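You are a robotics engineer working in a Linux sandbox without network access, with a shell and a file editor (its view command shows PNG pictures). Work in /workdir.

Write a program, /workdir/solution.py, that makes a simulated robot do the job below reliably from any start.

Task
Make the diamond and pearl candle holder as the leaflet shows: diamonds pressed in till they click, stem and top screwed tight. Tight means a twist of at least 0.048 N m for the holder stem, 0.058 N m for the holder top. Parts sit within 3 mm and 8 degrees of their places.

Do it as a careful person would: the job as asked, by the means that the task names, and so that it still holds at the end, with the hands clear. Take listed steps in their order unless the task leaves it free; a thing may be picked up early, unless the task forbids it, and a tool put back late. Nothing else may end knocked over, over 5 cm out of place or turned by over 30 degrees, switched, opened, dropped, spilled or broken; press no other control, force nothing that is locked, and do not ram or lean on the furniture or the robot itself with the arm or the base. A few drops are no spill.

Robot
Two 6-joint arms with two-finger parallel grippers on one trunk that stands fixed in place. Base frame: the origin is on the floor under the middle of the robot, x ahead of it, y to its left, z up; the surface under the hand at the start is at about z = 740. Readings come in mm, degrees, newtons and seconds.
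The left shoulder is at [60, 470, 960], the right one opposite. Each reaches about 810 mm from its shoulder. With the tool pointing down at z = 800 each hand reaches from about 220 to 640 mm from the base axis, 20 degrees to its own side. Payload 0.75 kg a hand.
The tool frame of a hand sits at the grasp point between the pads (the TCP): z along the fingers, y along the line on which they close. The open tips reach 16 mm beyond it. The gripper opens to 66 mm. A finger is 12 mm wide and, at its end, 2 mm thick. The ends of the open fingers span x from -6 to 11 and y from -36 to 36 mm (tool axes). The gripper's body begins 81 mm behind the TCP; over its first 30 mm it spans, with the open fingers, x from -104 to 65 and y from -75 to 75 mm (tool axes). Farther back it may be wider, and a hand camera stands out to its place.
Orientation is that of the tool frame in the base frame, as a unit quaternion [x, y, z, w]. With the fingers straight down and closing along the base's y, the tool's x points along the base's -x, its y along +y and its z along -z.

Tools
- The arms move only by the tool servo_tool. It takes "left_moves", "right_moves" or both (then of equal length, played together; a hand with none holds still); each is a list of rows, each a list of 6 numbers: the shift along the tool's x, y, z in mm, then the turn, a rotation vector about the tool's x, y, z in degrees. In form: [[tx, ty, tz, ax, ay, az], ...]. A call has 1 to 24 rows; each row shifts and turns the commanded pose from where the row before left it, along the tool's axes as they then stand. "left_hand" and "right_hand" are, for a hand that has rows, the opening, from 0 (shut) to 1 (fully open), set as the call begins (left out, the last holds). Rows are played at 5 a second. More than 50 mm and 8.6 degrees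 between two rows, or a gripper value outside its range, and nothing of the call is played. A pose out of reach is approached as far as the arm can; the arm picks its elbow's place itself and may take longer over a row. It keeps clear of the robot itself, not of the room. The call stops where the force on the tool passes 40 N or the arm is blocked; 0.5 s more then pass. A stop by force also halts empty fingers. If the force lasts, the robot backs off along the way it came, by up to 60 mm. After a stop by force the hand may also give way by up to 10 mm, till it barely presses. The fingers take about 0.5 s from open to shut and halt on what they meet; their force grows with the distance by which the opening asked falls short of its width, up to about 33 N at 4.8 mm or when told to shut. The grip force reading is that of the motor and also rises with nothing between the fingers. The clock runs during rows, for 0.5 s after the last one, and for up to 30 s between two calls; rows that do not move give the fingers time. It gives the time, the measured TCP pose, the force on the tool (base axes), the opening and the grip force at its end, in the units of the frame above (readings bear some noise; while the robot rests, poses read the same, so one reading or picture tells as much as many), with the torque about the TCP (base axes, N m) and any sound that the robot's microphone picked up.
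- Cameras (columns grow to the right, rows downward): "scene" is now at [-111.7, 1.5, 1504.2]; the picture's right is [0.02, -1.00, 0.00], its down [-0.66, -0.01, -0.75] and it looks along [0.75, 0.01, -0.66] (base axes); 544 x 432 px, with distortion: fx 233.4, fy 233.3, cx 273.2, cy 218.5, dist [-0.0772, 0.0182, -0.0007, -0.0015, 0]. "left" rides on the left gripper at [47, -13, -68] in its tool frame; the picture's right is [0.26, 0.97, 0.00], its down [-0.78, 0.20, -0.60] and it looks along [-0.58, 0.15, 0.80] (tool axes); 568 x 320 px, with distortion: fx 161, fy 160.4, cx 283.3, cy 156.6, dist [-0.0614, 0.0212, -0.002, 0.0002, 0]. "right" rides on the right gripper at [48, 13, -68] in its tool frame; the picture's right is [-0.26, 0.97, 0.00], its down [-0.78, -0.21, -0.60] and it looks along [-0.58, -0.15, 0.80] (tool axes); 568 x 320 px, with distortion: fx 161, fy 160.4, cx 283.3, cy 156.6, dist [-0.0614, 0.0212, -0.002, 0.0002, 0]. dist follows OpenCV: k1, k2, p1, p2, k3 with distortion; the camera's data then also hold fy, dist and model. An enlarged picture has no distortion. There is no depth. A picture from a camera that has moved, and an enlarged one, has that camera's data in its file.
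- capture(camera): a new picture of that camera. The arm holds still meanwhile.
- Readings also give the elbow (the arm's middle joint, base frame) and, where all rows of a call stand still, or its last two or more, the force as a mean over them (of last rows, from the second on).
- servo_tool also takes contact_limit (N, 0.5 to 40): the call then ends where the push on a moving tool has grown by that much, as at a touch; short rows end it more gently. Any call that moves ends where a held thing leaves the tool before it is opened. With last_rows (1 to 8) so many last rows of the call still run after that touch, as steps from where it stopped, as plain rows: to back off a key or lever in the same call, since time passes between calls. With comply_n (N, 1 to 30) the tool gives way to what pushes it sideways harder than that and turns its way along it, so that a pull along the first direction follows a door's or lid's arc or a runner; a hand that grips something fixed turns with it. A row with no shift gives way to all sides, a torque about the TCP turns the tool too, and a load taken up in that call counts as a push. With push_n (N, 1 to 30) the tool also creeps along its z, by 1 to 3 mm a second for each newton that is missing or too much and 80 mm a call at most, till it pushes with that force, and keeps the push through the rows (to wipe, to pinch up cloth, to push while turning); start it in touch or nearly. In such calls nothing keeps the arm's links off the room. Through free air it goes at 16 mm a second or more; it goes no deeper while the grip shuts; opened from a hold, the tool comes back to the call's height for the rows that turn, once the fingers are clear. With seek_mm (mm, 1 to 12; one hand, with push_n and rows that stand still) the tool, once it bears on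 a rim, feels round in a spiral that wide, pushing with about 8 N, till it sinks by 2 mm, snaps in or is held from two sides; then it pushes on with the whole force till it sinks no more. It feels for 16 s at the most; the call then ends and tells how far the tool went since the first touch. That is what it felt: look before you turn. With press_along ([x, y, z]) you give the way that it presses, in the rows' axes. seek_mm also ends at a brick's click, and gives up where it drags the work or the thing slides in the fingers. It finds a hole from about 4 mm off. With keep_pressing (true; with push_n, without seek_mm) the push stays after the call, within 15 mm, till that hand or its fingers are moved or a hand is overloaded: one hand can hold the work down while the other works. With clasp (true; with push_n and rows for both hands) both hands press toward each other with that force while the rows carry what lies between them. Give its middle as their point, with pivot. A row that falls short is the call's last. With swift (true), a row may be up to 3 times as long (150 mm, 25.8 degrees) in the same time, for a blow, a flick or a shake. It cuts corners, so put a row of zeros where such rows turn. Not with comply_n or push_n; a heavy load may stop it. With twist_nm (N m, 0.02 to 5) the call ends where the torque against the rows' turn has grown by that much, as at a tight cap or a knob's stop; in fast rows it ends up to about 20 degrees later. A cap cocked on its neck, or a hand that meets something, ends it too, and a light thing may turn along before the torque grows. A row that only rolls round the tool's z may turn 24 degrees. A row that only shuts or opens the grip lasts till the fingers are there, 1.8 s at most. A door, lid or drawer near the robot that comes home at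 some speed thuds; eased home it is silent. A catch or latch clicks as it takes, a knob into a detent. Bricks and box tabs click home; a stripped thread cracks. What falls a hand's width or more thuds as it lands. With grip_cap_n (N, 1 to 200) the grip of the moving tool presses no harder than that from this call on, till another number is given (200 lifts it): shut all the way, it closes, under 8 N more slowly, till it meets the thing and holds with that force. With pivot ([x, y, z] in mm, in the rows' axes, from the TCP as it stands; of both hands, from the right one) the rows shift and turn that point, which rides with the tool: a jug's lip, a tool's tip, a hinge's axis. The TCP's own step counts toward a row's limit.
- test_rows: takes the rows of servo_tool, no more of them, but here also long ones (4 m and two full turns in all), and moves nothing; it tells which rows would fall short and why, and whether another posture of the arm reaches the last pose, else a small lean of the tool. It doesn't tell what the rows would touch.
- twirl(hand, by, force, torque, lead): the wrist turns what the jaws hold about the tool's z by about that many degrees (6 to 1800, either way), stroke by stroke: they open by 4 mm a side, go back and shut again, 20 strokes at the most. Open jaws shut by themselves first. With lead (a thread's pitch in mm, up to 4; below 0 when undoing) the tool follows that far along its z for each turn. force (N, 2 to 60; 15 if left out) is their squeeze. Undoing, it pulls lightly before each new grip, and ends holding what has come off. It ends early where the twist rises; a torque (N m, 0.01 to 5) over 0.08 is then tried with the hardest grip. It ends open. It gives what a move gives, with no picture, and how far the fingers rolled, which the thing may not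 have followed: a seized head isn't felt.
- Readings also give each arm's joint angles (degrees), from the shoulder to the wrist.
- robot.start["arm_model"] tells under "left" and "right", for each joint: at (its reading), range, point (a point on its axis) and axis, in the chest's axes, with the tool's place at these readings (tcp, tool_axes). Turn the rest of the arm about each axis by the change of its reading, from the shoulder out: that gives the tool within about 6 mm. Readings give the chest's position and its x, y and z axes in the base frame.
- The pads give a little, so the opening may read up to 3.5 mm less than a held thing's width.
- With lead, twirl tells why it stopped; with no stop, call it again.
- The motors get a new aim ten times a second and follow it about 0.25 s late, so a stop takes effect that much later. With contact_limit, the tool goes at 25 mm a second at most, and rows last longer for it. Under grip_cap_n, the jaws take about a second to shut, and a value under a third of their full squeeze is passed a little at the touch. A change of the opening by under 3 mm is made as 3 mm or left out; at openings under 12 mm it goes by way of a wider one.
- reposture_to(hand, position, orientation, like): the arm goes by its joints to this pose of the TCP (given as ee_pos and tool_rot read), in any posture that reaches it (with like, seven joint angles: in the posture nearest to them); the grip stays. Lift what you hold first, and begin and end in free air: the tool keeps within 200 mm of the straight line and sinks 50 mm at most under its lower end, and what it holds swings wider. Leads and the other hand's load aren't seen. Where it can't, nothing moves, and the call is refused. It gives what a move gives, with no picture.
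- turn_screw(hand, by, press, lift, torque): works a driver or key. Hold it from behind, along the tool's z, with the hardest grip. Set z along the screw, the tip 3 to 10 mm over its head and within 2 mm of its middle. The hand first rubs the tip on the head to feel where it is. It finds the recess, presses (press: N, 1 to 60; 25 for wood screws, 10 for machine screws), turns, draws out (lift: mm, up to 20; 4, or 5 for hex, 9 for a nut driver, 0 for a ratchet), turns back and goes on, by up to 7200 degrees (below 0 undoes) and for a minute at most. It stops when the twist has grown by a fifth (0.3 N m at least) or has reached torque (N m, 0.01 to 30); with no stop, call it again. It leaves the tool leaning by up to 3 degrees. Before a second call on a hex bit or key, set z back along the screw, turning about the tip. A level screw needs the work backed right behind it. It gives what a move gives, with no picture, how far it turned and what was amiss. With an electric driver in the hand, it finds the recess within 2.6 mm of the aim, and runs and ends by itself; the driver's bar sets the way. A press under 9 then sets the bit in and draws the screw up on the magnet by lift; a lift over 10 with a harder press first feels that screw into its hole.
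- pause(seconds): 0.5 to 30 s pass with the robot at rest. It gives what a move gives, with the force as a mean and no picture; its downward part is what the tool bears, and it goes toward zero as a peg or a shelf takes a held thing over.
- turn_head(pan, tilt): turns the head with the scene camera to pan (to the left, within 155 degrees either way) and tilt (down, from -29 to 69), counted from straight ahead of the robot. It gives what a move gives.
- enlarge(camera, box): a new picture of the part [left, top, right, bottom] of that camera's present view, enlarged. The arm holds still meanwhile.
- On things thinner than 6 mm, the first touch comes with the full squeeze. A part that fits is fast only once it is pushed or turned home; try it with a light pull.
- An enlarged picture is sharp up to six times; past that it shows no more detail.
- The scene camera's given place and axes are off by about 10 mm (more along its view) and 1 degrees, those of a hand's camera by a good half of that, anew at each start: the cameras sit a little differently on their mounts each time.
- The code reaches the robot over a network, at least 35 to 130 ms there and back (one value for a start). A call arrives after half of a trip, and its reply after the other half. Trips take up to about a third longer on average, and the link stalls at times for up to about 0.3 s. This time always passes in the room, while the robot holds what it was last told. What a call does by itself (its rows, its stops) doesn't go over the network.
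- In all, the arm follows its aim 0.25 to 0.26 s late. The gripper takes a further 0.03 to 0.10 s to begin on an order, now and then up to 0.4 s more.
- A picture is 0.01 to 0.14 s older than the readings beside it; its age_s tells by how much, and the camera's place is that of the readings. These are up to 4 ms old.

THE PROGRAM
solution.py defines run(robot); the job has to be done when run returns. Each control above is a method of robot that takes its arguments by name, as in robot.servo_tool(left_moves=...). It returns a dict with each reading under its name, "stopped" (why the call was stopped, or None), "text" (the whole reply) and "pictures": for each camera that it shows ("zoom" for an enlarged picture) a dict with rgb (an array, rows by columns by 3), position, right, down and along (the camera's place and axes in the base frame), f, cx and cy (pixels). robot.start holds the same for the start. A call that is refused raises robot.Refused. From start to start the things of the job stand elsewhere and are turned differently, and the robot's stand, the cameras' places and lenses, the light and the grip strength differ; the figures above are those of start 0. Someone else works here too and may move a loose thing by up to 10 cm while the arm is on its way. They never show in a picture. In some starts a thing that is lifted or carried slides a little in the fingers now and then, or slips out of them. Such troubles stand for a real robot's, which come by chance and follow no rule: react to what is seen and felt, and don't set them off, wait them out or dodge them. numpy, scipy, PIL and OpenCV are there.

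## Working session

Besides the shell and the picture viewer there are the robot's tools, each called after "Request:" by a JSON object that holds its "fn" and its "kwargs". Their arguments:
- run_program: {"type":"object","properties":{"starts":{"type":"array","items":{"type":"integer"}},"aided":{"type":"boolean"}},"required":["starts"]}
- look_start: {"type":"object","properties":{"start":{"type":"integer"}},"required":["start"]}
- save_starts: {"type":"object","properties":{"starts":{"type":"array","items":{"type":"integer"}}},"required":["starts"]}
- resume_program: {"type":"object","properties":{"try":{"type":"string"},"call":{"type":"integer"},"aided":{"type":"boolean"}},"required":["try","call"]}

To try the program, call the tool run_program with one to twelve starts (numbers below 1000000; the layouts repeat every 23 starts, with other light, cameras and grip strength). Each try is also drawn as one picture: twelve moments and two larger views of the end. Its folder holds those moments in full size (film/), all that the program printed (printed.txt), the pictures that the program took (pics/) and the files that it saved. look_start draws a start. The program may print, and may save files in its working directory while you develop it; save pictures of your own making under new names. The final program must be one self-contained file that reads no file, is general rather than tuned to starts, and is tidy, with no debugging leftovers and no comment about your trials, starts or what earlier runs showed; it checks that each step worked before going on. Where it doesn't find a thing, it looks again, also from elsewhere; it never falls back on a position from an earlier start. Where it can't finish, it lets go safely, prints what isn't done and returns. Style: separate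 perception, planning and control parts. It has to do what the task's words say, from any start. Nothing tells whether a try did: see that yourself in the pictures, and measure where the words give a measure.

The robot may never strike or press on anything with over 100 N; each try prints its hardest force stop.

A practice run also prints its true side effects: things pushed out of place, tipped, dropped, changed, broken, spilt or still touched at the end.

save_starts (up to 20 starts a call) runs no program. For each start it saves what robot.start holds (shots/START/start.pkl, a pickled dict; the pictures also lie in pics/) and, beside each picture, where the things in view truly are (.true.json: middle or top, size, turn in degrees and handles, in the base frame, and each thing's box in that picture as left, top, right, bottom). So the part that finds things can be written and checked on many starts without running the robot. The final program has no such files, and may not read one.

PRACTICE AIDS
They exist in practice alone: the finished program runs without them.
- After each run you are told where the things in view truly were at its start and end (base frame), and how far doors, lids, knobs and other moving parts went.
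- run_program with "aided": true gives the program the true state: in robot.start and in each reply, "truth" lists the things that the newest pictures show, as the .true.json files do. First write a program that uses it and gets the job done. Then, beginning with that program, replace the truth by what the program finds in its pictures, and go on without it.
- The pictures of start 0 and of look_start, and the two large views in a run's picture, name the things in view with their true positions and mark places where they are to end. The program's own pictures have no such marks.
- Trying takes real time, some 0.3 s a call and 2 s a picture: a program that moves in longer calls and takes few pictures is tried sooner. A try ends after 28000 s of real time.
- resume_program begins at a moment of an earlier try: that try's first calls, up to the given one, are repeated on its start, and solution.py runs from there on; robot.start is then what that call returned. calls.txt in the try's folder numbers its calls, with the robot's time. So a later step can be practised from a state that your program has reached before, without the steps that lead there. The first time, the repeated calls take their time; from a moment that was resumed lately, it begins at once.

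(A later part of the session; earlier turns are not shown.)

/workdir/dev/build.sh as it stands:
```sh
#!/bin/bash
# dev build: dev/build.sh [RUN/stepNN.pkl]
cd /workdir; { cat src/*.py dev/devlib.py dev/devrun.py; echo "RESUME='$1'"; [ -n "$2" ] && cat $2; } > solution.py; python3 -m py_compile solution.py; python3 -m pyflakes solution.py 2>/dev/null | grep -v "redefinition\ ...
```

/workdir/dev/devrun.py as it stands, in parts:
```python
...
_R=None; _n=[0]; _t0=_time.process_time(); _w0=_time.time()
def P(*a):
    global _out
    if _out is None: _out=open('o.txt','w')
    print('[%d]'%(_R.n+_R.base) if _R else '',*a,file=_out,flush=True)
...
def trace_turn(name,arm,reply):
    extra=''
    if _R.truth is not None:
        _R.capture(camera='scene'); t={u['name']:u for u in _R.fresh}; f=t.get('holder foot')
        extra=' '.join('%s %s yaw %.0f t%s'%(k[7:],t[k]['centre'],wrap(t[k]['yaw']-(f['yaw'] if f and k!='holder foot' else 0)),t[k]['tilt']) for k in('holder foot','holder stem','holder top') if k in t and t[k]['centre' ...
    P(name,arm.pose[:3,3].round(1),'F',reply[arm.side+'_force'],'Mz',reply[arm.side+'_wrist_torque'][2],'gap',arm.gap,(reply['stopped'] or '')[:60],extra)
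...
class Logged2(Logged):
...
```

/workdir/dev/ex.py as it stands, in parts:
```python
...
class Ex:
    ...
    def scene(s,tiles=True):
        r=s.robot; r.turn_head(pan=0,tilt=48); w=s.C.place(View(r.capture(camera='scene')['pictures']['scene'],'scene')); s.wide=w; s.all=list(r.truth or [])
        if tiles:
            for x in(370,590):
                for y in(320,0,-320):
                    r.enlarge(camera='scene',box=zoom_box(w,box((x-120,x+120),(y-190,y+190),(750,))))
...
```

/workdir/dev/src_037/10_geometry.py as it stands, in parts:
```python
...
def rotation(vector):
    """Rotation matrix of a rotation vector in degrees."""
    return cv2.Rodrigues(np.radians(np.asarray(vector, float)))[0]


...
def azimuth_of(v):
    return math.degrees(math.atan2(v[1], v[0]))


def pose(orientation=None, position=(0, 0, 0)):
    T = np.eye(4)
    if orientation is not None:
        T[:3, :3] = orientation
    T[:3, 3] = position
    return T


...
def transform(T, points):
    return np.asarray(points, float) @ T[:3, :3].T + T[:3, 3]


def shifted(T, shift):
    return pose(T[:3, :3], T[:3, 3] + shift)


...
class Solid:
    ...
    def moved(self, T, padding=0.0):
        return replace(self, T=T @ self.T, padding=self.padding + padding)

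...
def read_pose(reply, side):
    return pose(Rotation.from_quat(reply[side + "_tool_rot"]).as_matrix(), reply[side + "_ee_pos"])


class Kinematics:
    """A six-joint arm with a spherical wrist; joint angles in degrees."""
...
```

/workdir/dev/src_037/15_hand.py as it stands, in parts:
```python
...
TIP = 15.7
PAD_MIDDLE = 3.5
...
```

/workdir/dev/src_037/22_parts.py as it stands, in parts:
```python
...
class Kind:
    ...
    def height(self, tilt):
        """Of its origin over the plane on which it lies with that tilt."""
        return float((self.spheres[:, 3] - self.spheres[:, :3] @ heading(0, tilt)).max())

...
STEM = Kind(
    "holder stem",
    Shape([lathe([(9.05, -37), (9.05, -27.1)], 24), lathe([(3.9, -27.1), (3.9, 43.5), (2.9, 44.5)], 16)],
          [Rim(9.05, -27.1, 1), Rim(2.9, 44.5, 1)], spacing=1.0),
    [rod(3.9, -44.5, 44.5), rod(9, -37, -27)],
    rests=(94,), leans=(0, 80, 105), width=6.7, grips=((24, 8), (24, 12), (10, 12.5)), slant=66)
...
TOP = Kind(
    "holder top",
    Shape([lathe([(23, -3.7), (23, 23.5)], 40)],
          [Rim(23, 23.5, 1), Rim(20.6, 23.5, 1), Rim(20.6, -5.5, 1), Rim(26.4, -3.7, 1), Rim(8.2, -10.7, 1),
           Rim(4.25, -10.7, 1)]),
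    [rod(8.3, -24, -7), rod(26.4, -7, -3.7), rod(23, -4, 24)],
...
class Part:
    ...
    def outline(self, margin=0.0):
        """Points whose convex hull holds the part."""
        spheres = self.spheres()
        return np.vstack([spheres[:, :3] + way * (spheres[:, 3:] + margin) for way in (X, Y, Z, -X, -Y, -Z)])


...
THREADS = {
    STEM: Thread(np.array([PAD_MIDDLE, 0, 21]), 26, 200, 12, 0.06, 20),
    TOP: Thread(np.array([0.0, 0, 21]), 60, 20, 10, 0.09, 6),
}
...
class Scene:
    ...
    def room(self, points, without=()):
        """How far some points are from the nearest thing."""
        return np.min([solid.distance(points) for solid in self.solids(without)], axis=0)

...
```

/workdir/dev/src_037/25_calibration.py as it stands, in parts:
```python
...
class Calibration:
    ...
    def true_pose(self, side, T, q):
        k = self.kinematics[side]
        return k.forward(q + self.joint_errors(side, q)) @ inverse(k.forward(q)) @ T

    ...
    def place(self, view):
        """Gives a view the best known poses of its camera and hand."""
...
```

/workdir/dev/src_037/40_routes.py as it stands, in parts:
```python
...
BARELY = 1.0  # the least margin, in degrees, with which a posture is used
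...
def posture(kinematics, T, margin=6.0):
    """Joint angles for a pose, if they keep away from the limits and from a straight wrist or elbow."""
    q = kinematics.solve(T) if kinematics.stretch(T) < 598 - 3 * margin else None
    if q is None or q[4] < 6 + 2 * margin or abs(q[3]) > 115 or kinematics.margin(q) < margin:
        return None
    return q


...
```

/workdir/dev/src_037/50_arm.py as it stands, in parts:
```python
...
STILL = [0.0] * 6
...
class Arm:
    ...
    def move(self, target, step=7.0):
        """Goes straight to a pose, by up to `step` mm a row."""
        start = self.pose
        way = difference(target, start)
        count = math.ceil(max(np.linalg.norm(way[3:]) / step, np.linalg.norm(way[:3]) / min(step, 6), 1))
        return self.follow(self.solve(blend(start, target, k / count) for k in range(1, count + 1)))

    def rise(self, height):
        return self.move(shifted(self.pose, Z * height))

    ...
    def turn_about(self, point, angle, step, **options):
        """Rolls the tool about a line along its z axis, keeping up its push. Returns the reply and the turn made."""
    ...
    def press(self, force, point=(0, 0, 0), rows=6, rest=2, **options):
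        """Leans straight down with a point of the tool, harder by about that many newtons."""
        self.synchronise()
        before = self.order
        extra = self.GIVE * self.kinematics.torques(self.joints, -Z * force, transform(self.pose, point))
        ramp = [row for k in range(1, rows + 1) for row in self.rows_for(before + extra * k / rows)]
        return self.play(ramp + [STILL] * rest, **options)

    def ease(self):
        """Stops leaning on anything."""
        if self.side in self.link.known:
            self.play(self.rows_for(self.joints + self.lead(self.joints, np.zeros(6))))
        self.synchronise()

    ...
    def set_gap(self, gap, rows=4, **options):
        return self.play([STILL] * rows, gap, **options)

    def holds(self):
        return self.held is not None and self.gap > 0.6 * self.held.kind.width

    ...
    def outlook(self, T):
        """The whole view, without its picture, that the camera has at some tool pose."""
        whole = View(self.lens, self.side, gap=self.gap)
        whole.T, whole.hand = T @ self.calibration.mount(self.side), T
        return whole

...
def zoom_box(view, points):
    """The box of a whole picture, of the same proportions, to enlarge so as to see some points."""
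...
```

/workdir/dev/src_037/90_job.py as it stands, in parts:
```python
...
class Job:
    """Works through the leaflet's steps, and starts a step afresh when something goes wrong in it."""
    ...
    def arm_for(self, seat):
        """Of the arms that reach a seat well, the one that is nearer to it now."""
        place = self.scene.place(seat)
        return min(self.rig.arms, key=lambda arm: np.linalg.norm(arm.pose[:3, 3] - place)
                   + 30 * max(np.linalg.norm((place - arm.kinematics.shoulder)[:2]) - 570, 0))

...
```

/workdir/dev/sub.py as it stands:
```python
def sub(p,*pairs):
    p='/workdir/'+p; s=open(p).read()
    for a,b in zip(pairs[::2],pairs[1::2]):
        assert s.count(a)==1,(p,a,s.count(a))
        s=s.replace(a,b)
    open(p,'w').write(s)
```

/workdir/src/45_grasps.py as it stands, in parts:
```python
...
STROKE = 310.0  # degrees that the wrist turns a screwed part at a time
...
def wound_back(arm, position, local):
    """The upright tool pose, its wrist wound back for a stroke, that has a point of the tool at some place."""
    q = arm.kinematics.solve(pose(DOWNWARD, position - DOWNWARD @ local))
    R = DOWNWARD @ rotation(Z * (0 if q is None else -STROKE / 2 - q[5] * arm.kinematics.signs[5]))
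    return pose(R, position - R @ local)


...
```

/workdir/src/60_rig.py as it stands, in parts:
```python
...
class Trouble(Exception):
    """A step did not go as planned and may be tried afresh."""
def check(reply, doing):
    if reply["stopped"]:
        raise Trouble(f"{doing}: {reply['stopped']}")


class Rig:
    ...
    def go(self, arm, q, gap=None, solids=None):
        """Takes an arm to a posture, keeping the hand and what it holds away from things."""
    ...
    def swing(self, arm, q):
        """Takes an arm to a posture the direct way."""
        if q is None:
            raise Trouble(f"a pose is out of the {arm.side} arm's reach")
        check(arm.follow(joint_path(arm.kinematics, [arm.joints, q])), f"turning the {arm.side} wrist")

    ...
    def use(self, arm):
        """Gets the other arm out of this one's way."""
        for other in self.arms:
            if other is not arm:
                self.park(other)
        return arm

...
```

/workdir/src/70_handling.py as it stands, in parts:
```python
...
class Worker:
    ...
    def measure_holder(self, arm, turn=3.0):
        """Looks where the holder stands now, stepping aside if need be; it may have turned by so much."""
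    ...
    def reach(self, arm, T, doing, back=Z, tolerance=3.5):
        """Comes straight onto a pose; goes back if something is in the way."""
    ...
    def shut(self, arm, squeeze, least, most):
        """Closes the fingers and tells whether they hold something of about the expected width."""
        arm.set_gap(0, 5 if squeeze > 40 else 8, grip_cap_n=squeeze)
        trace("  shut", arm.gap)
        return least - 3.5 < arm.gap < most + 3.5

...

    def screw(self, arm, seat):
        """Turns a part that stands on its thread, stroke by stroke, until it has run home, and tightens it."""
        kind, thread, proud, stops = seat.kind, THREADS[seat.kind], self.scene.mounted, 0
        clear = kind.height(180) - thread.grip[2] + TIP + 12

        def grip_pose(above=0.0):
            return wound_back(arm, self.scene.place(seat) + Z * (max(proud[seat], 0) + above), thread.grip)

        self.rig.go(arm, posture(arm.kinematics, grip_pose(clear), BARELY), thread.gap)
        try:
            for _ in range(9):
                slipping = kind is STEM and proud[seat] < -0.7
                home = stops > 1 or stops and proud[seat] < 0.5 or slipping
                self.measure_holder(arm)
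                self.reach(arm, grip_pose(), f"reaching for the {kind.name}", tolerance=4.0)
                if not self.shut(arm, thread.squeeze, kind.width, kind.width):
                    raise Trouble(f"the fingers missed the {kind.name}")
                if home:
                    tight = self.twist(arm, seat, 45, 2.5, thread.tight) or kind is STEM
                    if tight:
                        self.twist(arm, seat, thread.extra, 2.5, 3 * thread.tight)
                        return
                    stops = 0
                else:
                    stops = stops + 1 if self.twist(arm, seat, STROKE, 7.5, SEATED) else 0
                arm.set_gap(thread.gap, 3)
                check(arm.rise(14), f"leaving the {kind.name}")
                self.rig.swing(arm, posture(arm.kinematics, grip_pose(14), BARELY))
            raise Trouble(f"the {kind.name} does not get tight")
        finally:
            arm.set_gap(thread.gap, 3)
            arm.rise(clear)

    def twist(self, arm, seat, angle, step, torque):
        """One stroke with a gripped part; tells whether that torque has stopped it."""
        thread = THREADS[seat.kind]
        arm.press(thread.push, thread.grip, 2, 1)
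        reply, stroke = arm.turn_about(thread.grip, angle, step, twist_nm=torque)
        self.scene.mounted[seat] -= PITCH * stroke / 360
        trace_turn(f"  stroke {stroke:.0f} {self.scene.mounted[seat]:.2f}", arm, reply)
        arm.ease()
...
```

```bash
cd /workdir; grep "=== STEP" runs/037_start14/o.txt; cat dev/x36.py; sed -n 1,329p src/45_grasps.py
```

```text
[0] === STEP 0 None t 0 cpu 0 wall 0
[65] === STEP 1 diamond t 145 cpu 8 wall 87
[113] === STEP 2 diamond t 218 cpu 20 wall 162
[148] === STEP 3 diamond t 274 cpu 32 wall 219
[225] === STEP 4 diamond t 423 cpu 66 wall 372
[280] === STEP 5 diamond t 514 cpu 84 wall 462
[360] === STEP 6 diamond t 659 cpu 106 wall 590
[523] === STEP 7 holder stem t 1024 cpu 178 wall 896
[647] === STEP 8 white pearl t 1263 cpu 194 wall 1131
[684] === STEP 9 pink pearl t 1329 cpu 205 wall 1195
[725] === STEP 10 white pearl t 1394 cpu 215 wall 1254
[759] === STEP 11 holder top t 1444 cpu 226 wall 1303
[877] === STEP 12 pearl band t 1677 cpu 247 wall 1612
[913] === STEP 13 candle t 1736 cpu 262 wall 1679
_mount=Job.mount
def _m(self,kind):
    if not getattr(self,'swept',0) and _os.getcwd()[-1] in '47':
        self.swept=1; self.rig.survey(); P('SWEEP')
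        for p in self.rig.sweep(DIAMOND): P('swept',p.position,_truth(p,p.T))
    _mount(self,kind)
Job.mount=_m
# ======================================================================================
# Planning: how to take a part, and how to put it down or in
# ======================================================================================

SITE = np.array([335.0, 0.0, TABLE])  # where both hands can work on the holder from straight above
HOVER = 14.0  # how far over the holder a part waits while the holder is measured
STRADDLE = 13.0  # an opening with which the fingers' ends sit on either side of a diamond's crown
STROKE = 310.0  # degrees that the wrist turns a screwed part at a time


def stroke_cost(arm, T, back, gap, solids):
    """What speaks against a tool pose that is reached in a straight line from `back`."""
    q, before = (posture(arm.kinematics, end, BARELY) for end in (T, shifted(T, back)))
    if q is None or before is None or np.abs(q - before).max() > 45:
        return math.inf
    spheres = hand_spheres(arm.side, round(gap))
    room = math.inf
    for share in (0, 0.15, 0.4, 1):
        room = min(room, clearance(spheres, shifted(T, back * share), solids))
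        if room < -0.5:
            return math.inf
    margin = arm.kinematics.margin(q)
    excess = [arm.kinematics.stretch(T) - 545, 32 - q[4], 60 - 4 * q[4], 20 - margin, 60 - 12 * margin]
    return 6 * max(3 - room, 0) ** 2 + 0.4 * np.maximum(excess, 0).sum() + 0.03 * effort(q, arm.read_joints)


def carrying_poses(held, position, tilt):
    """Tool poses, all round, that have a held part at some place with its axis tilted by that much."""
    axis = heading(0, tilt)
    R = turn_onto(held.axis, axis)
    if tilt > 0:
        R = max((rotation(axis * roll) @ R for roll in range(0, 360, 3)), key=lambda R: -R[2, 2])
    turned = [rotation(Z * azimuth) @ R for azimuth in range(0, 360, 10)]
    return [pose(R, position - R @ held.position) for R in turned]


def release_gap(kind, gap=0.0):
    return min(max(kind.width + (8 if kind.ball else 11), gap + 6), OPENING)


def mountable(held, spare=4.0):
    """Whether a part lies in the fingers so that it can be mounted as it is."""
    return angle_between(held.axis, -Z) <= held.kind.slant + spare and abs(held.axis[1]) < 0.3


def plan_mount(arm, held, seats, scene):
    """The cost, and the seat and tool pose, of the best way to bring a held part to one of some seats."""
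    options = []
    for seat in seats:
        nearness = 0.15 * (700 - np.linalg.norm(scene.place(seat) - arm.kinematics.shoulder))
        options += [(nearness, (seat, T)) for T in carrying_poses(held, scene.place(seat) + Z * seat.proud, 0)]
    solids, gap = scene.solids(), release_gap(held.kind)
    return cheapest(options, lambda way: stroke_cost(arm, way[1], Z * (way[0].entry + HOVER), gap, solids))


def upright_over(tool, held, position):
    """The nearest tool pose that has a held part upright at some place."""
    R = turn_onto(tool[:3, :3] @ held.axis, Z) @ tool[:3, :3]
    return pose(R, position - R @ held.position)


def plan_showing(arm, T, scene):
    """A posture, like the tool pose T and near it, in which the camera sees the held part against bare table."""
    held, solids = arm.held, scene.solids()
    sight = unit(T[:3, :3] @ (held.position - arm.calibration.mount(arm.side)[:3, 3]))
    upward = turn_onto(sight, heading(azimuth_of(sight), max(angle_between(sight, Z), 135)))
    R, sight = upward @ T[:3, :3], upward @ sight
    spots = box(range(240, 600, 20), arm.sign * np.arange(-140, 520, 20), (TABLE + 5,))
    lack = np.maximum(1.8 * held.kind.radius + 25 - scene.room(spots), 0)
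    spheres, options = arm.spheres(arm.gap), []
    for height in held.kind.radius + np.array([30, 65, 110]):
        for place, cost in zip(spots + sight * height / sight[2] - R @ held.position, 8 * lack + 0.5 * height):
            options.append((cost + 0.3 * np.linalg.norm(place - T[:3, 3]), pose(R, place)))

    def extra(shown):
        free = posture(arm.kinematics, shown, 3.0) is not None and clearance(spheres, shown, solids) > 15
        return 0.0 if free else math.inf

    shown = cheapest(options, extra)[1]
    return None if shown is None else posture(arm.kinematics, shown, 3.0)


def plan_sighting(arm, T, scene, avoid):
    """A short straight shift from the tool pose T, unlike those in `avoid`, that brings the foot into full view."""
    marks = transform(scene.foot.T, np.vstack([circle(50, 6, 24), circle(RING, 18, 12)]))
    spheres, solids = arm.spheres(arm.gap), scene.solids()
    room = min(clearance(spheres, T, solids), 8) - 1

    def extra(shift):
        view = arm.outlook(shifted(T, shift))
        screens = arm.held.moved(view.hand).solids() if arm.held else []
        seen = view.contains(view.project(marks)) & ~view.covered(marks) & ~blocked(view.eye, marks, screens)
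        free = not shift.any() or posture(arm.kinematics, view.hand, BARELY) is not None and all(
            clearance(spheres, shifted(T, shift * share), solids) > room for share in (0.15, 0.3, 0.6, 1))
        return 400 * max(0.55 - seen.mean(), 0) if free else math.inf

    shifts = [shift for shift in box(grid(80, 20), grid(80, 20), (0, 30, 60))
              if all(math.dist(shift, other) > 35 for other in avoid)]
    return cheapest([(0.6 * np.linalg.norm(shift), shift) for shift in shifts], extra)[1]


def plan_press(arm, point, solids):
    """The cost and tool pose of the best way to set the nearly shut fingers' ends about a point."""
    options = [(tilt, pose(R, point - R @ FINGERTIPS)) for tilt in (0, 10) for R in tool_orientations((tilt,), 20)]
    return cheapest(options, lambda T: stroke_cost(arm, shifted(T, Z * 4), Z * 18, STRADDLE, solids), 10)


def wound_back(arm, position, local):
    """The upright tool pose, its wrist wound back for a stroke, that has a point of the tool at some place."""
    q = arm.kinematics.solve(pose(DOWNWARD, position - DOWNWARD @ local))
    R = DOWNWARD @ rotation(Z * (0 if q is None else -STROKE / 2 - q[5] * arm.kinematics.signs[5]))
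    return pose(R, position - R @ local)


def free_spots(arm, scene, without=()):
    """Some free places on the table at which a hand can lean every way."""
    spots = box(range(300, 490, 30), arm.sign * np.arange(110, 530, 30), (TABLE + 10,))
    room = scene.room(spots, without)
    reach = np.linalg.norm((spots - arm.kinematics.shoulder)[:, :2], axis=1)
    crowded = np.maximum(170 - np.linalg.norm(spots - scene.foot.position, axis=1), 0)
    cost = 3 * np.maximum(75 - room, 0) + np.abs(reach - 410) + crowded + 1000 * (room < 40)
    return [spots[k] * [1, 1, 0] + Z * TABLE for k in np.argsort(cost)[:3]]


def plan_set_down(arm, held, rest, spots, solids):
    """The cost and tool pose of the best way to leave a held part on the table in one of its rests."""
    kind, options = held.kind, []
    for miss in (0, 8, -8, 16) if kind.ball else (0, 6):
        tilt = abs(rest + miss)
        for rank, spot in enumerate(spots):
            poses = carrying_poses(held, spot + Z * (kind.height(tilt) + 0.8), tilt)
            lean = angle_between(poses[0][:3, 2], -Z)
            if clearance(hand_spheres(arm.side, round(release_gap(kind))), poses[0], []) > 0.5:
                options += [(1.5 * abs(miss) + 6 * rank + max(lean - 30, 0), T) for T in poses]

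    def extra(T):
        cost = stroke_cost(arm, T, Z * 35, release_gap(kind), solids)
        if rest and cost < math.inf:
            part = held.moved(T)
            across = unit(np.cross(Z, part.axis))
            z = rotation(across * 40) @ -Z
            again = pose(np.c_[np.cross(-across, z), -across, z], part.position - 10 * z)
            cost += min(stroke_cost(arm, again, Z * 35, kind.width + 10, solids), 60)
        return cost

    return cheapest(options, extra, 20)


def plan_rest(arm, held, spots, solids):
    """The cost and tool pose of the set-down that leaves a held part nearest to upright."""
    for rank, rest in enumerate(held.kind.rests):
        cost, T = plan_set_down(arm, held, rest, spots, solids)
        if T is not None:
            return 150 * (rank + 1) + cost / 2, T
    return math.inf, None


def plan_release(arm, spots, solids):
    """A tool pose in which the held part, however it lies in the fingers, is as near the table as it gets."""
    gap, options = release_gap(arm.held.kind, arm.gap), []
    spheres = np.vstack([hand_spheres(arm.side, round(gap)) + [0, 0, 0, 1], arm.held.spheres()])
    for R in tool_orientations((0, 15, 30), 30):
        height = TABLE + 0.8 - clearance(spheres, pose(R, Z * TABLE), [])
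        for rank, spot in enumerate(spots):
            T = pose(R, (*(spot - R @ arm.held.position)[:2], height))
            options.append((6 * rank + 5 * (arm.held.moved(T).lowest() - TABLE), T))
    return cheapest(options, lambda T: stroke_cost(arm, T, Z * 35, gap, solids), 20)[1]


def upright_in_hand(held):
    """The same part, with its axis turned toward the wrist if either end will do."""
    flip = held.kind.two_ended and held.axis[2] > 0
    return Part(held.kind, held.T @ pose(rotation(X * 180))) if flip else held


@dataclass
class Grasp:
    tool: np.ndarray
    back: np.ndarray  # from there to where the approach begins
    held: Part  # in the tool's frame
    gap: float


def leaning(y, pitches):
    """Pairs of a pitch and a tool orientation that closes along y, pitched about y from the most upright one."""
    down = unit(y * y[2] - Z)
    for pitch in pitches:
        for z in [rotation(y * way * pitch) @ down for way in (1, -1)] if pitch else [down]:
            yield pitch, np.c_[np.cross(y, z), y, z]


def grasp_options(part):
    """Pairs of a cost and a grasp: the fingers close square to the axis, or on a ball in any direction."""
    kind = part.kind
    level = unit(np.cross(Z, part.axis) + 1e-9 * X)
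    closings = [(0, rotation(part.axis * turn) @ level) for turn in range(0, 360, 10)]
    if kind.ball:
        closings += [(40, y) for y in map(heading, range(0, 360, 15)) if abs(y @ part.axis) > 0.25]
    top = part.outline()[:, 2].max()
    for oblique, y in closings:
        for pitch, R in leaning(y, (0, 8, 15, 20, 25, 30, 35, 39, 42, 45, 48, 51) if abs(y[2]) < 0.45 else ()):
            for rank, (height, depth) in enumerate(kind.grips):
                T = pose(R, transform(part.T, Z * height) - R @ [PAD_MIDDLE, 0, depth])
                back = unit(Z - y * y[2]) * max(top - T[2, 3] + TIP + 10, 30)
                cost = oblique + 40 * abs(y[2]) + 0.1 * pitch + 0.7 * max(pitch - 30, 0) + 5 * rank
                held = upright_in_hand(part.moved(inverse(T)))
                for narrow, margin in enumerate((14, 8)):
                    yield cost + 8 * narrow, Grasp(T, back, held, min(kind.width + margin, OPENING))


def plan_grasp(arm, part, scene):
    """The cost of the best grasp, counting what has to follow it, and that grasp."""
    kind, others, own = part.kind, scene.solids([part]), part.solids()
    spots, known = free_spots(arm, scene, [part])[:1], {}

    def sequel(held):
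        cost = plan_mount(arm, held, scene.free_seats(kind)[:2], scene)[0] if mountable(held, 0) else math.inf
        return cost / 4 if cost < math.inf else plan_rest(arm, held, spots, others)[0]

    def least(held):
        """What follows costs at least this. A diamond's peg is in sight where it points toward the camera."""
        slant = angle_between(held.axis, -Z)
        if slant <= kind.slant:
            return 0.0, 0.6 * angle_between(held.axis, -heading(0, 20) if kind is DIAMOND else -Z)
        return 150.0 * (1 + sum(slant > rest + 66 for rest in kind.rests)), 0.0

    def extra(grasp):
        cost = stroke_cost(arm, grasp.tool, grasp.back, grasp.gap, others + own)
        if cost == math.inf or clearance(hand_spheres(arm.side, round(kind.width + 2)), grasp.tool, own) < -1.5:
            return math.inf
        key = tuple(np.rint(np.r_[grasp.held.axis * 25, grasp.held.position]))
        if key not in known:
            known[key] = sequel(grasp.held)
        return cost + max(known[key] - least(grasp.held)[0], 0) + 80 * scene.misses_like(grasp.tool)

    return cheapest([(cost + sum(least(grasp.held)), grasp) for cost, grasp in grasp_options(part)], extra, 15)


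def plan_any_grasp(arm, part, scene):
    """The cost of the roomiest grasp on a part that is hemmed in or far off, and that grasp."""
    kind, solids, options = part.kind, scene.solids([part], padding=0.0), []
    outward, outline = azimuth_of(part.position - arm.kinematics.shoulder), part.outline() - part.position
    grips = {(height * (not kind.ball), depth) for height, _ in kind.grips for depth in (9, 12.5)}
    leans = [turn_onto(Z, heading(outward + turn, 180 - tilt))
             for tilt in range(0, 60, 4) for turn in (range(-70, 71, 10) if tilt else (0,))]
    for R in [lean @ rotation(Z * spin) for lean in leans for spin in range(0, 360, 15)]:
        across, oblique = outline @ R[:, 1], abs(part.axis @ R[:, 1]) * (not kind.ball)
        gap = np.ptp(across) + 6
        for height, depth in grips if gap <= OPENING and oblique < 0.25 else ():
            middle = [PAD_MIDDLE, height * part.axis @ R[:, 1] - (across.max() + across.min()) / 2, depth]
            T = pose(R, transform(part.T, Z * height) - R @ middle)
            if posture(arm.kinematics, T, BARELY) is not None:
                room = clearance(hand_spheres(arm.side, round(gap)), T, solids)
                cost = 20 * max(4 - room, 0) + 4 * (gap - kind.width) + depth + 80 * scene.misses_like(T)
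                held, backs = upright_in_hand(part.moved(inverse(T))), np.array([Z, -R[:, 2]]) * (kind.radius + 20)
                options += [(cost, Grasp(T, back, held, gap)) for back in backs if room > -0.5]
    return cheapest(options, lambda grasp: stroke_cost(arm, grasp.tool, grasp.back, grasp.gap, solids), 15)


def settled(held):
    """How a part lies once the fingers have shut on it: between them, and square to them."""
    pads = np.array([PAD_MIDDLE, 0, 9])
    grip = held.position + held.axis * ((pads - held.position) @ held.axis) * (not held.kind.ball)
    turn = turn_onto(held.axis, unit(held.axis * [1, 0, 1])) if abs(held.axis[1]) < 0.25 else np.eye(3)
    return held.moved(pose(turn, grip * [1, 0, 1] - turn @ grip))


def remoteness(points, shoulder):
    """How far places on the table are from the farther of the two shoulders."""
    return np.hypot(points[..., 0] - shoulder[0], np.abs(points[..., 1]) + abs(shoulder[1]))


def workable(points, shoulder):
    return (remoteness(points, shoulder) < 578) & (points[..., 0] > 285)


def plan_slide(arm, scene):
    """Places of the foot, a few millimetres apart, along the freest way over the table to the work site."""
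    start, shoulder = scene.foot.position, arm.kinematics.shoulder
    sites = SITE + box(range(-30, 16, 15), range(-30, 31, 10), (0,))
    sites = sites[remoteness(sites, shoulder) < 570]
    far = np.maximum(remoteness(sites, shoulder) - 548, 0)
    crowded = np.maximum(FOOT.radius + 25 - scene.room(sites + Z * 5, [scene.foot]), 0)
    site = sites[np.argmin(2 * crowded + far + 0.2 * np.linalg.norm(sites - SITE, axis=1))]
    across, steps = unit(np.cross(Z, site - start)), np.linspace(0, 1, 16)[:, None]
    corners = [start + (site - start) * share + across * side for share in (0.2, 0.5, 0.8) for side in grid(120, 10)]
    routes = np.array([np.vstack([start + (c - start) * steps, c + (site - c) * steps[1:]]) for c in corners])
    cost = 0.02 * np.linalg.norm(np.diff(routes, axis=1), axis=2).sum(1)
    reach = np.linalg.norm(routes - shoulder, axis=2)
    cost += 20 * (reach.max(1) - reach[:, [0, -1]].max(1))
    for solid in scene.solids([scene.foot]):
        room = solid.distance(routes.reshape(-1, 3) + Z * 5).reshape(reach.shape) - FOOT.radius
        cost += (1 if solid.round else 20) * np.maximum(np.minimum(room[:, 0], 6) - room.min(1), 0)
    corner = corners[np.argmin(cost)]
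    legs = [np.linspace(a, b, math.ceil(np.linalg.norm(b - a) / 8) + 1)[1:] for a, b in ((start, corner), (corner, site))]
    return np.vstack(legs)


def sliding_poses(arm, T, start, places):
    """The tool poses that take the foot to some places, turning it as the arm's waist turns."""
    shoulder = arm.kinematics.shoulder
    turns = [rotation(Z * (azimuth_of(place - shoulder) - azimuth_of(start - shoulder))) for place in places]
    return [pose(R, place - R @ start) @ T for R, place in zip(turns, places)]


def plan_tow(arm, places, scene):
    """The best grasp on a socket, or on the diamond in it, by which to slide the foot through some places."""
    foot, options, others, solids = scene.foot, [], scene.solids([scene.foot]), scene.solids()
    for seat in DIAMOND_SEATS:
        kind, lift, depth = (DIAMOND, 0.8, 9) if seat in scene.mounted else (FOOT, -12, 12.5)
        handle = scene.place(seat) + Z * lift
        behind = (foot.position - handle) @ unit(places[-1] - foot.position)
        for y in map(heading, range(0, 360, 10)):
            for pitch, R in leaning(y, (0, 15, 25, 35, 42, 48)):
                T = pose(R, handle - R @ [PAD_MIDDLE, 0, depth])
                held = Part(kind, inverse(T) @ pose(position=handle))
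                options.append((0.3 * behind + 0.3 * pitch, Grasp(T, Z * 35, held, kind.width + 9)))

    def extra(grasp):
        cost = stroke_cost(arm, grasp.tool, grasp.back, grasp.gap, solids)
        for T in sliding_poses(arm, grasp.tool, foot.position, places[::-4]) if cost < math.inf else ():
            if posture(arm.kinematics, T, BARELY) is None:
                return math.inf
            cost += 2 * max(3 - clearance(hand_spheres(arm.side, round(grasp.gap)), T, others), 0)
        return cost

    return cheapest(options, extra, 10)
```

```bash
cd /workdir; cat > dev/x38.py <<'E'
def _run(self):
    w=self.worker; seat=STEM_SEAT; self.rig.link.known.clear()
    arm=self.rig.use(self.arm_for(seat)); grip=np.array([PAD_MIDDLE,0,-18.0])
    th=THREADS[STEM]; th.grip=grip
    def gp(a): return wound_back(arm,self.scene.place(seat)+Z*a,grip)
    self.rig.go(arm,posture(arm.kinematics,gp(90),BARELY),24)
    arm.move(gp(25)); w.measure_holder(arm)
    w.reach(arm,gp(0),'x',tolerance=4); trace_turn('at',arm,_R.readings)
    _R.enlarge(camera=arm.side,box=zoom_box(arm.outlook(arm.pose),self.scene.foot.outline(0)))
    w.shut(arm,200,18,18); trace_turn('shut',arm,_R.readings)
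    arm.press(12,grip,2,1); trace_turn('press',arm,_R.readings)
    for i in range(14):
        r,s=arm.turn_about(grip,3,1.5); trace_turn('turn %.1f %s'%(s,self.rig.link.heard),arm,r)
        if abs(r[arm.side+'_wrist_torque'][2])>0.3: break
    arm.ease(); trace_turn('ease',arm,_R.readings)
    arm.set_gap(24,3); trace_turn('open',arm,_R.readings); arm.rise(90); trace_turn('up',arm,_R.readings)
Job.run=_run
E
dev/build.sh 037_start14/step08.pkl dev/x38.py
```

```text
(no output)
```

Request:
{"fn": "resume_program", "kwargs": {"try": "037_start14", "call": 647, "aided": true}}

```text
start 14: the program ran to its end; ended at 1299 s after 46 calls; force stops 0; side effects: none; picture: runs/038_start14/film.png
truly, at the start (base frame, mm): holder foot middle [446.0, 65.0, 749.0], turned -57.0 degrees; large white pearl middle [500.0, -124.0, 762.0], turned -152.0 degrees; large pink pearl middle [442.0, -293.0, 750.0], turned -128.0 degrees; large white pearl middle [466.0, -242.0, 762.0], turned 5.0 degrees; pearl band middle [551.0, -215.0, 759.0], turned 94.0 degrees; votive candle middle [539.0, -282.0, 767.0], turned 8.0 degrees; large diamond middle [492.0, 360.0, 754.0], turned 91.0 degrees; large diamond middle [465.0, 270.0, 761.0], turned -90.0 degrees; large diamond middle [465.0, 218.0, 761.0], turned -90.0 degrees; large diamond middle [633.0, 296.0, 750.0], turned -171.0 degrees; large diamond middle [632.0, 158.0, 750.0], turned 173.0 degrees; large diamond middle [528.0, 175.0, 750.0], turned -85.0 degrees; holder stem middle [575.0, 270.0, 793.0], turned -90.0 degrees; holder top middle [577.0, -19.0, 764.0], turned 103.0 degrees; diamond stand middle [520.0, 270.0, 747.0], turned -90.0 degrees; pearl stand middle [525.0, -147.0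, 750.0], turned -90.0 degrees
truly, at the end (base frame, mm): holder foot middle [342.0, -2.0, 749.0], turned -80.0 degrees; large white pearl middle [500.0, -124.0, 762.0], turned -152.0 degrees; large pink pearl middle [442.0, -293.0, 750.0], turned -128.0 degrees; large white pearl middle [466.0, -242.0, 762.0], turned 5.0 degrees; pearl band middle [551.0, -215.0, 759.0], turned 94.0 degrees; votive candle middle [539.0, -282.0, 767.0], turned 8.0 degrees; large diamond middle [366.0, 18.0, 763.0], turned 73.0 degrees; large diamond middle [348.0, -32.0, 763.0], turned 165.0 degrees; large diamond middle [371.0, -12.0, 763.0], turned 134.0 degrees; large diamond middle [337.0, 29.0, 763.0], turned -163.0 degrees; large diamond middle [313.0, 9.0, 763.0], turned 49.0 degrees; large diamond middle [318.0, -22.0, 763.0], turned 156.0 degrees; holder stem middle [342.0, -2.0, 794.0], turned -78.0 degrees; holder top middle [577.0, -19.0, 764.0], turned 103.0 degrees; pearl stand middle [525.0, -147.0, 750.0], turned -90.0 degrees; diamond stand middle [520.0, 270.0, 747.0], turned -90.0 degrees
```

```bash
cd /workdir; cat runs/038_start14/o.txt | cut -c1-230; ls runs/038_start14/pics | tail -5
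```

```text
[651]   holder sup 0.64 n 589 at [340.3   0.7 741.6] tilt 0 moved [ 0.3 -0.2  0.3] 0 deg err [-2.7  2.7  1.6] truetilt 0 yawerr 1
[653]   reach x [-0.9   0.47 -0.  ] None
[654] at [339.3   4.2 777.8] F [-1.1, 1.3, 1.7] Mz 0.0 gap 23.4  foot [343.0, -2.0, 749.0] yaw -80 t0 stem [343.0, -2.0, 794.0] yaw 10 t0
[656]   shut 16.6
[657] shut [339.5   4.2 777.7] F [-2.2, 3.6, 4.5] Mz 0.03 gap 16.6  foot [342.0, -2.0, 749.0] yaw -80 t0 stem [342.0, -2.0, 794.0] yaw 10 t0
[659] press [339.7   4.1 777.5] F [2.5, -2.9, 17.0] Mz -0.07 gap 16.6  foot [342.0, -2.0, 749.0] yaw -80 t0 stem [342.0, -2.0, 794.0] yaw 10 t0
[661] turn 2.1  [339.8   4.2 777.5] F [-5.0, 8.9, 16.7] Mz 0.14 gap 16.6  foot [342.0, -2.0, 749.0] yaw -80 t0 stem [342.0, -2.0, 794.0] yaw 8 t0
[663] turn 3.2  [340.    4.1 777. ] F [-2.6, 4.5, 16.6] Mz 0.06 gap 16.6  foot [342.0, -2.0, 749.0] yaw -80 t0 stem [342.0, -2.0, 794.0] yaw 5 t0
[665] turn 3.4  [340.1   4.  776.9] F [0.7, -1.6, 15.6] Mz 0.04 gap 16.2  foot [342.0, -2.0, 749.0] yaw -80 t0 stem [342.0, -2.0, 794.0] yaw 2 t0
[667] turn 2.3  [340.3   4.  776.3] F [-2.8, 3.4, 13.7] Mz 0.14 gap 16.2  foot [342.0, -2.0, 749.0] yaw -80 t0 stem [342.0, -2.0, 794.0] yaw 2 t0
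[669] turn 3.2  [340.6   3.9 775.9] F [-1.4, 3.5, 13.4] Mz 0.16 gap 16.6  foot [342.0, -2.0, 749.0] yaw -80 t0 stem [342.0, -2.0, 794.0] yaw 2 t0
[671] turn 3.3  [340.7   4.  775.4] F [0.0, -0.3, 13.6] Mz 0.15 gap 16.6  foot [342.0, -2.0, 749.0] yaw -80 t0 stem [342.0, -2.0, 794.0] yaw 2 t0
[673] turn 2.8  [340.9   3.9 775. ] F [-4.2, 7.9, 14.9] Mz 0.17 gap 16.6  foot [342.0, -2.0, 749.0] yaw -80 t0 stem [342.0, -2.0, 794.0] yaw 2 t0
[675] turn 2.8  [340.7   3.8 774.6] F [-2.4, 3.0, 13.3] Mz 0.19 gap 16.6  foot [342.0, -2.0, 749.0] yaw -80 t0 stem [342.0, -2.0, 794.0] yaw 2 t0
[677] turn 2.7  [340.9   3.9 774.4] F [-1.1, 1.2, 11.9] Mz 0.23 gap 16.6  foot [342.0, -2.0, 749.0] yaw -80 t0 stem [342.0, -2.0, 794.0] yaw 2 t0
[679] turn 3.1  [341.    4.1 774.1] F [-2.0, 3.3, 10.6] Mz 0.25 gap 16.6  foot [342.0, -2.0, 749.0] yaw -80 t0 stem [342.0, -2.0, 794.0] yaw 2 t0
[681] turn 3.1  [341.4   4.4 773.9] F [-3.5, 5.3, 11.2] Mz 0.18 gap 16.6  foot [342.0, -2.0, 749.0] yaw -80 t0 stem [342.0, -2.0, 794.0] yaw 2 t0
[683] turn 3.2  [341.7   4.4 773.7] F [-3.5, 5.7, 11.9] Mz 0.18 gap 16.6  foot [342.0, -2.0, 749.0] yaw -80 t0 stem [342.0, -2.0, 794.0] yaw 2 t0
[685] turn 2.8  [342.2   4.3 773.7] F [1.5, -1.5, 12.6] Mz 0.17 gap 16.6  foot [342.0, -2.0, 749.0] yaw -80 t0 stem [342.0, -2.0, 794.0] yaw 2 t0
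[687] turn 2.5  [342.7   4.4 773.8] F [3.0, -3.9, 16.4] Mz 0.26 gap 16.6  foot [342.0, -2.0, 749.0] yaw -80 t0 stem [342.0, -2.0, 794.0] yaw 2 t0
[689] ease [342.1   5.3 774.3] F [-2.1, 3.9, -1.8] Mz 0.02 gap 16.6  foot [342.0, -1.0, 749.0] yaw -80 t0 stem [342.0, -2.0, 794.0] yaw 2 t0
[691] open [342.2   4.7 774.7] F [-4.7, 5.4, -1.1] Mz 0.05 gap 23.8  foot [342.0, -2.0, 749.0] yaw -80 t0 stem [342.0, -2.0, 794.0] yaw 2 t0
[693] up [342.5   5.3 863.5] F [1.3, -3.2, -5.1] Mz -0.02 gap 23.8  foot [342.0, -2.0, 749.0] yaw -80 t0 stem [342.0, -2.0, 794.0] yaw 2 t0
[693] END t 1299 cpu 2 wall 985 left 6
747_scene.png
749_scene.json
749_scene.png
751_scene.json
751_scene.png
```

```bash
cd /workdir
python3 - <<'E'
exec(open('dev/sub.py').read())
s=open('src/22_parts.py').read()
a=s.index('@dataclass\nclass Thread:'); b=s.index('@dataclass\nclass Scene:')
s=s[:a]+'''@dataclass
class Thread:
    """How a part is screwed on."""

    running: np.ndarray  # where its origin lies in the tool's frame while it is run home
    tightening: np.ndarray  # and while it is tightened, for which the stem is held by its collar
    width: float  # the opening that the fingers read in that second grip
    gap: float  # the opening between strokes
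    squeeze: float
    push: float  # keeps the foot from turning along
    snug: float  # the twist, in N m, at which its tightening goes over to small steps


THREADS = {
    STEM: Thread(np.array([PAD_MIDDLE, 0, 21]), np.array([4.0, 0, -17.5]), 16.6, 24, 200, 12, 0.07),
    TOP: Thread(np.array([0.0, 0, 21]), np.array([0.0, 0, 21]), 45.1, 60, 20, 10, 0.09),
}
PITCH = 1.25
# Twists at the wrist, in N m: of a part that has run home, the least that counts as tight, and the one aimed at.
# The last two allow for the wrist's own friction on top of what the task asks.
SEATED, TIGHT, FIRM = 0.05, 0.11, 0.15


'''+s[b:]
open('src/22_parts.py','w').write(s)

s=open('src/70_handling.py').read()
a=s.index('    def screw(self, arm, seat):')
s=s[:a]+'''    def screw(self, arm, seat):
        """Turns a part that stands on its thread, stroke by stroke, until it has run home, and tightens it."""
        kind, thread, scene, stops = seat.kind, THREADS[seat.kind], self.scene, 0
        clear = Z * (kind.height(180) - thread.running[2] + TIP + 12)

        def running_pose():
            return wound_back(arm, scene.place(seat) + Z * max(scene.mounted[seat], 0), thread.running)

        self.rig.go(arm, posture(arm.kinematics, shifted(running_pose(), clear), BARELY), thread.gap)
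        try:
            for _ in range(9):
                proud = scene.mounted[seat]
                if stops > 1 or stops and proud < 0.5 or kind is STEM and proud < -0.3:
                    if self.tighten(arm, seat):
                        return
                    stops = 0
                else:
                    self.measure_holder(arm)
                    self.grip_thread(arm, kind, running_pose(), kind.width)
                    stopped = self.twist(arm, seat, thread.running, STROKE, 7.5, SEATED) == math.inf
                    stops = stops + 1 if stopped else 0
                arm.set_gap(thread.gap, 3)
                check(arm.rise(running_pose()[2, 3] + 14 - arm.pose[2, 3]), f"leaving the {kind.name}")
                self.rig.swing(arm, posture(arm.kinematics, shifted(running_pose(), Z * 14), BARELY))
            raise Trouble(f"the {kind.name} does not get tight")
        finally:
            arm.set_gap(thread.gap, 3)
            arm.rise(max(shifted(running_pose(), clear)[2, 3] - arm.pose[2, 3], 10))

    def tighten(self, arm, seat):
        """Turns on a part that has run home until the wrist feels a firm twist; tells whether it is tight."""
        kind, thread, scene = seat.kind, THREADS[seat.kind], self.scene
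        if kind is STEM:
            check(arm.move(shifted(between_diamonds(arm, scene, seat), Z * 24)), "reaching for the stem's collar")
        self.measure_holder(arm)
        T = between_diamonds(arm, scene, seat) if kind is STEM else wound_back(arm, scene.place(seat), thread.running)
        self.grip_thread(arm, kind, T, thread.width)
        if self.twist(arm, seat, thread.tightening, 90, 2.5, thread.snug) < TIGHT:
            return False
        felt = 0.0
        for _ in range(5):
            felt = max(felt, self.twist(arm, seat, thread.tightening, 7, 2.5, 2 * FIRM))
            if felt >= FIRM:
                break
        return felt >= TIGHT

    def grip_thread(self, arm, kind, T, width):
        self.reach(arm, T, f"reaching for the {kind.name}", tolerance=4.0)
        if not self.shut(arm, THREADS[kind].squeeze, width, width):
            raise Trouble(f"the fingers missed the {kind.name}")

    def twist(self, arm, seat, grip, angle, step, limit):
        """One stroke with a gripped part. Returns the twist felt at its end, infinite if the limit has ended it."""
        arm.press(THREADS[seat.kind].push, grip, 2, 1)
        reply, stroke = arm.turn_about(grip, angle, step, twist_nm=limit)
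        self.scene.mounted[seat] -= PITCH * stroke / 360
        trace_turn(f"  stroke {stroke:.0f} {self.scene.mounted[seat]:.2f}", arm, reply)
        arm.ease()
        self.scene.foot.T[:2, 3] = transform(arm.pose, grip)[:2]
        return math.inf if "torque" in (reply["stopped"] or "") else reply[arm.side + "_wrist_torque"][2]

'''
open('src/70_handling.py','w').write(s)
sub('src/45_grasps.py','''def free_spots(arm, scene, without=()):''','''def between_diamonds(arm, scene, seat):
    """The tool pose that holds the stem's collar with each finger's back to a diamond, where there is most room."""
    local, place = THREADS[STEM].tightening, scene.place(seat)
    R = wound_back(arm, place, local)[:3, :3]
    R = R @ rotation(Z * ((azimuth_of(R[:, 1]) - azimuth_of(scene.foot.T[:3, 0])) % 60))
    return pose(R, place - R @ local)


def free_spots(arm, scene, without=()):''')
E
grep -n "def circle" -A8 src/10_geometry.py; grep -n "def azimuth_of" -A4 src/10_geometry.py; grep -n "def wrap" -A4 src/10_geometry.py
```

```text
89:def circle(radius, height=0.0, count=32, centre=(0.0, 0.0)):
90-    a = np.arange(count) * 2 * np.pi / count
91-    return np.c_[centre[0] + radius * np.cos(a), centre[1] + radius * np.sin(a), np.full(count, height)]
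92-
93-
94-def lathe(profile, count=32, centre=(0.0, 0.0)):
95-    """Corner points of a convex body of revolution given as (radius, height) pairs."""
96-    return np.vstack([circle(r, h, count, centre) for r, h in profile])
97-
38:def azimuth_of(v):
39-    return math.degrees(math.atan2(v[1], v[0]))
40-
41-
42-def pose(orientation=None, position=(0, 0, 0)):
28:def wrap(angle, period=360.0):
29-    return (angle + period / 2) % period - period / 2
30-
31-
32-def heading(azimuth, tilt=90.0):
```

```bash
cd /workdir; python3 - <<'E'
exec(open('dev/sub.py').read())
sub('src/70_handling.py','''                        return
                    stops = 0
''','''                        return
                    stops, scene.mounted[seat] = 0, max(proud, 0.5)
''')
E
cat > dev/x39.py <<'E'
# drop injection for starts >= 23 and < 46
_S=int(_os.getcwd().split('start')[-1].split('_')[0]); _rng=np.random.default_rng(_S)
_DROPS={}
if 23<=_S<69:
    _names=['diamond','holder stem','white pearl','pink pearl','holder top','pearl band','candle']
    for _k in _rng.choice(7,4,replace=False): _DROPS[_names[_k]]=int(_rng.integers(1,5))
_ga=Logged2.__getattr__
def _getattr(s,name):
    call=_ga(s,name)
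    if name!='servo_tool': return call
    def f(**kw):
        for arm in _J.rig.arms:
            rows=kw.get(arm.side+'_moves')
            if rows and len(rows)>=4 and arm.holds() and arm.held.kind.name in _DROPS and np.abs(rows).max()>3:
                k=arm.held.kind.name; _DROPS[k]-=1
                if _DROPS[k]<=0:
                    del _DROPS[k]; n=int(_rng.integers(2,len(rows)))
                    call(**{**kw,arm.side+'_moves':rows[:n]})
                    P('DROP',k,'at',arm.held.moved(s.readings and _J.rig.calibration.true_pose(arm.side,read_pose(s.readings,arm.side),np.array(s.readings[arm.side+'_joint angles'])[Kinematics.JOINTS])).position)
                    call(**{arm.side+'_moves':[STILL]*2,arm.side+'_hand':min(1,(arm.gap+14)/66)})
                    r=dict(call(**{arm.side+'_moves':[STILL]*5,arm.side+'_hand':0}))
                    r['stopped']='the held thing has left the tool'; return r
        return call(**kw)
    return f
Logged2.__getattr__=_getattr
E
dev/build.sh "" dev/x39.py
```

```text
(no output)
```

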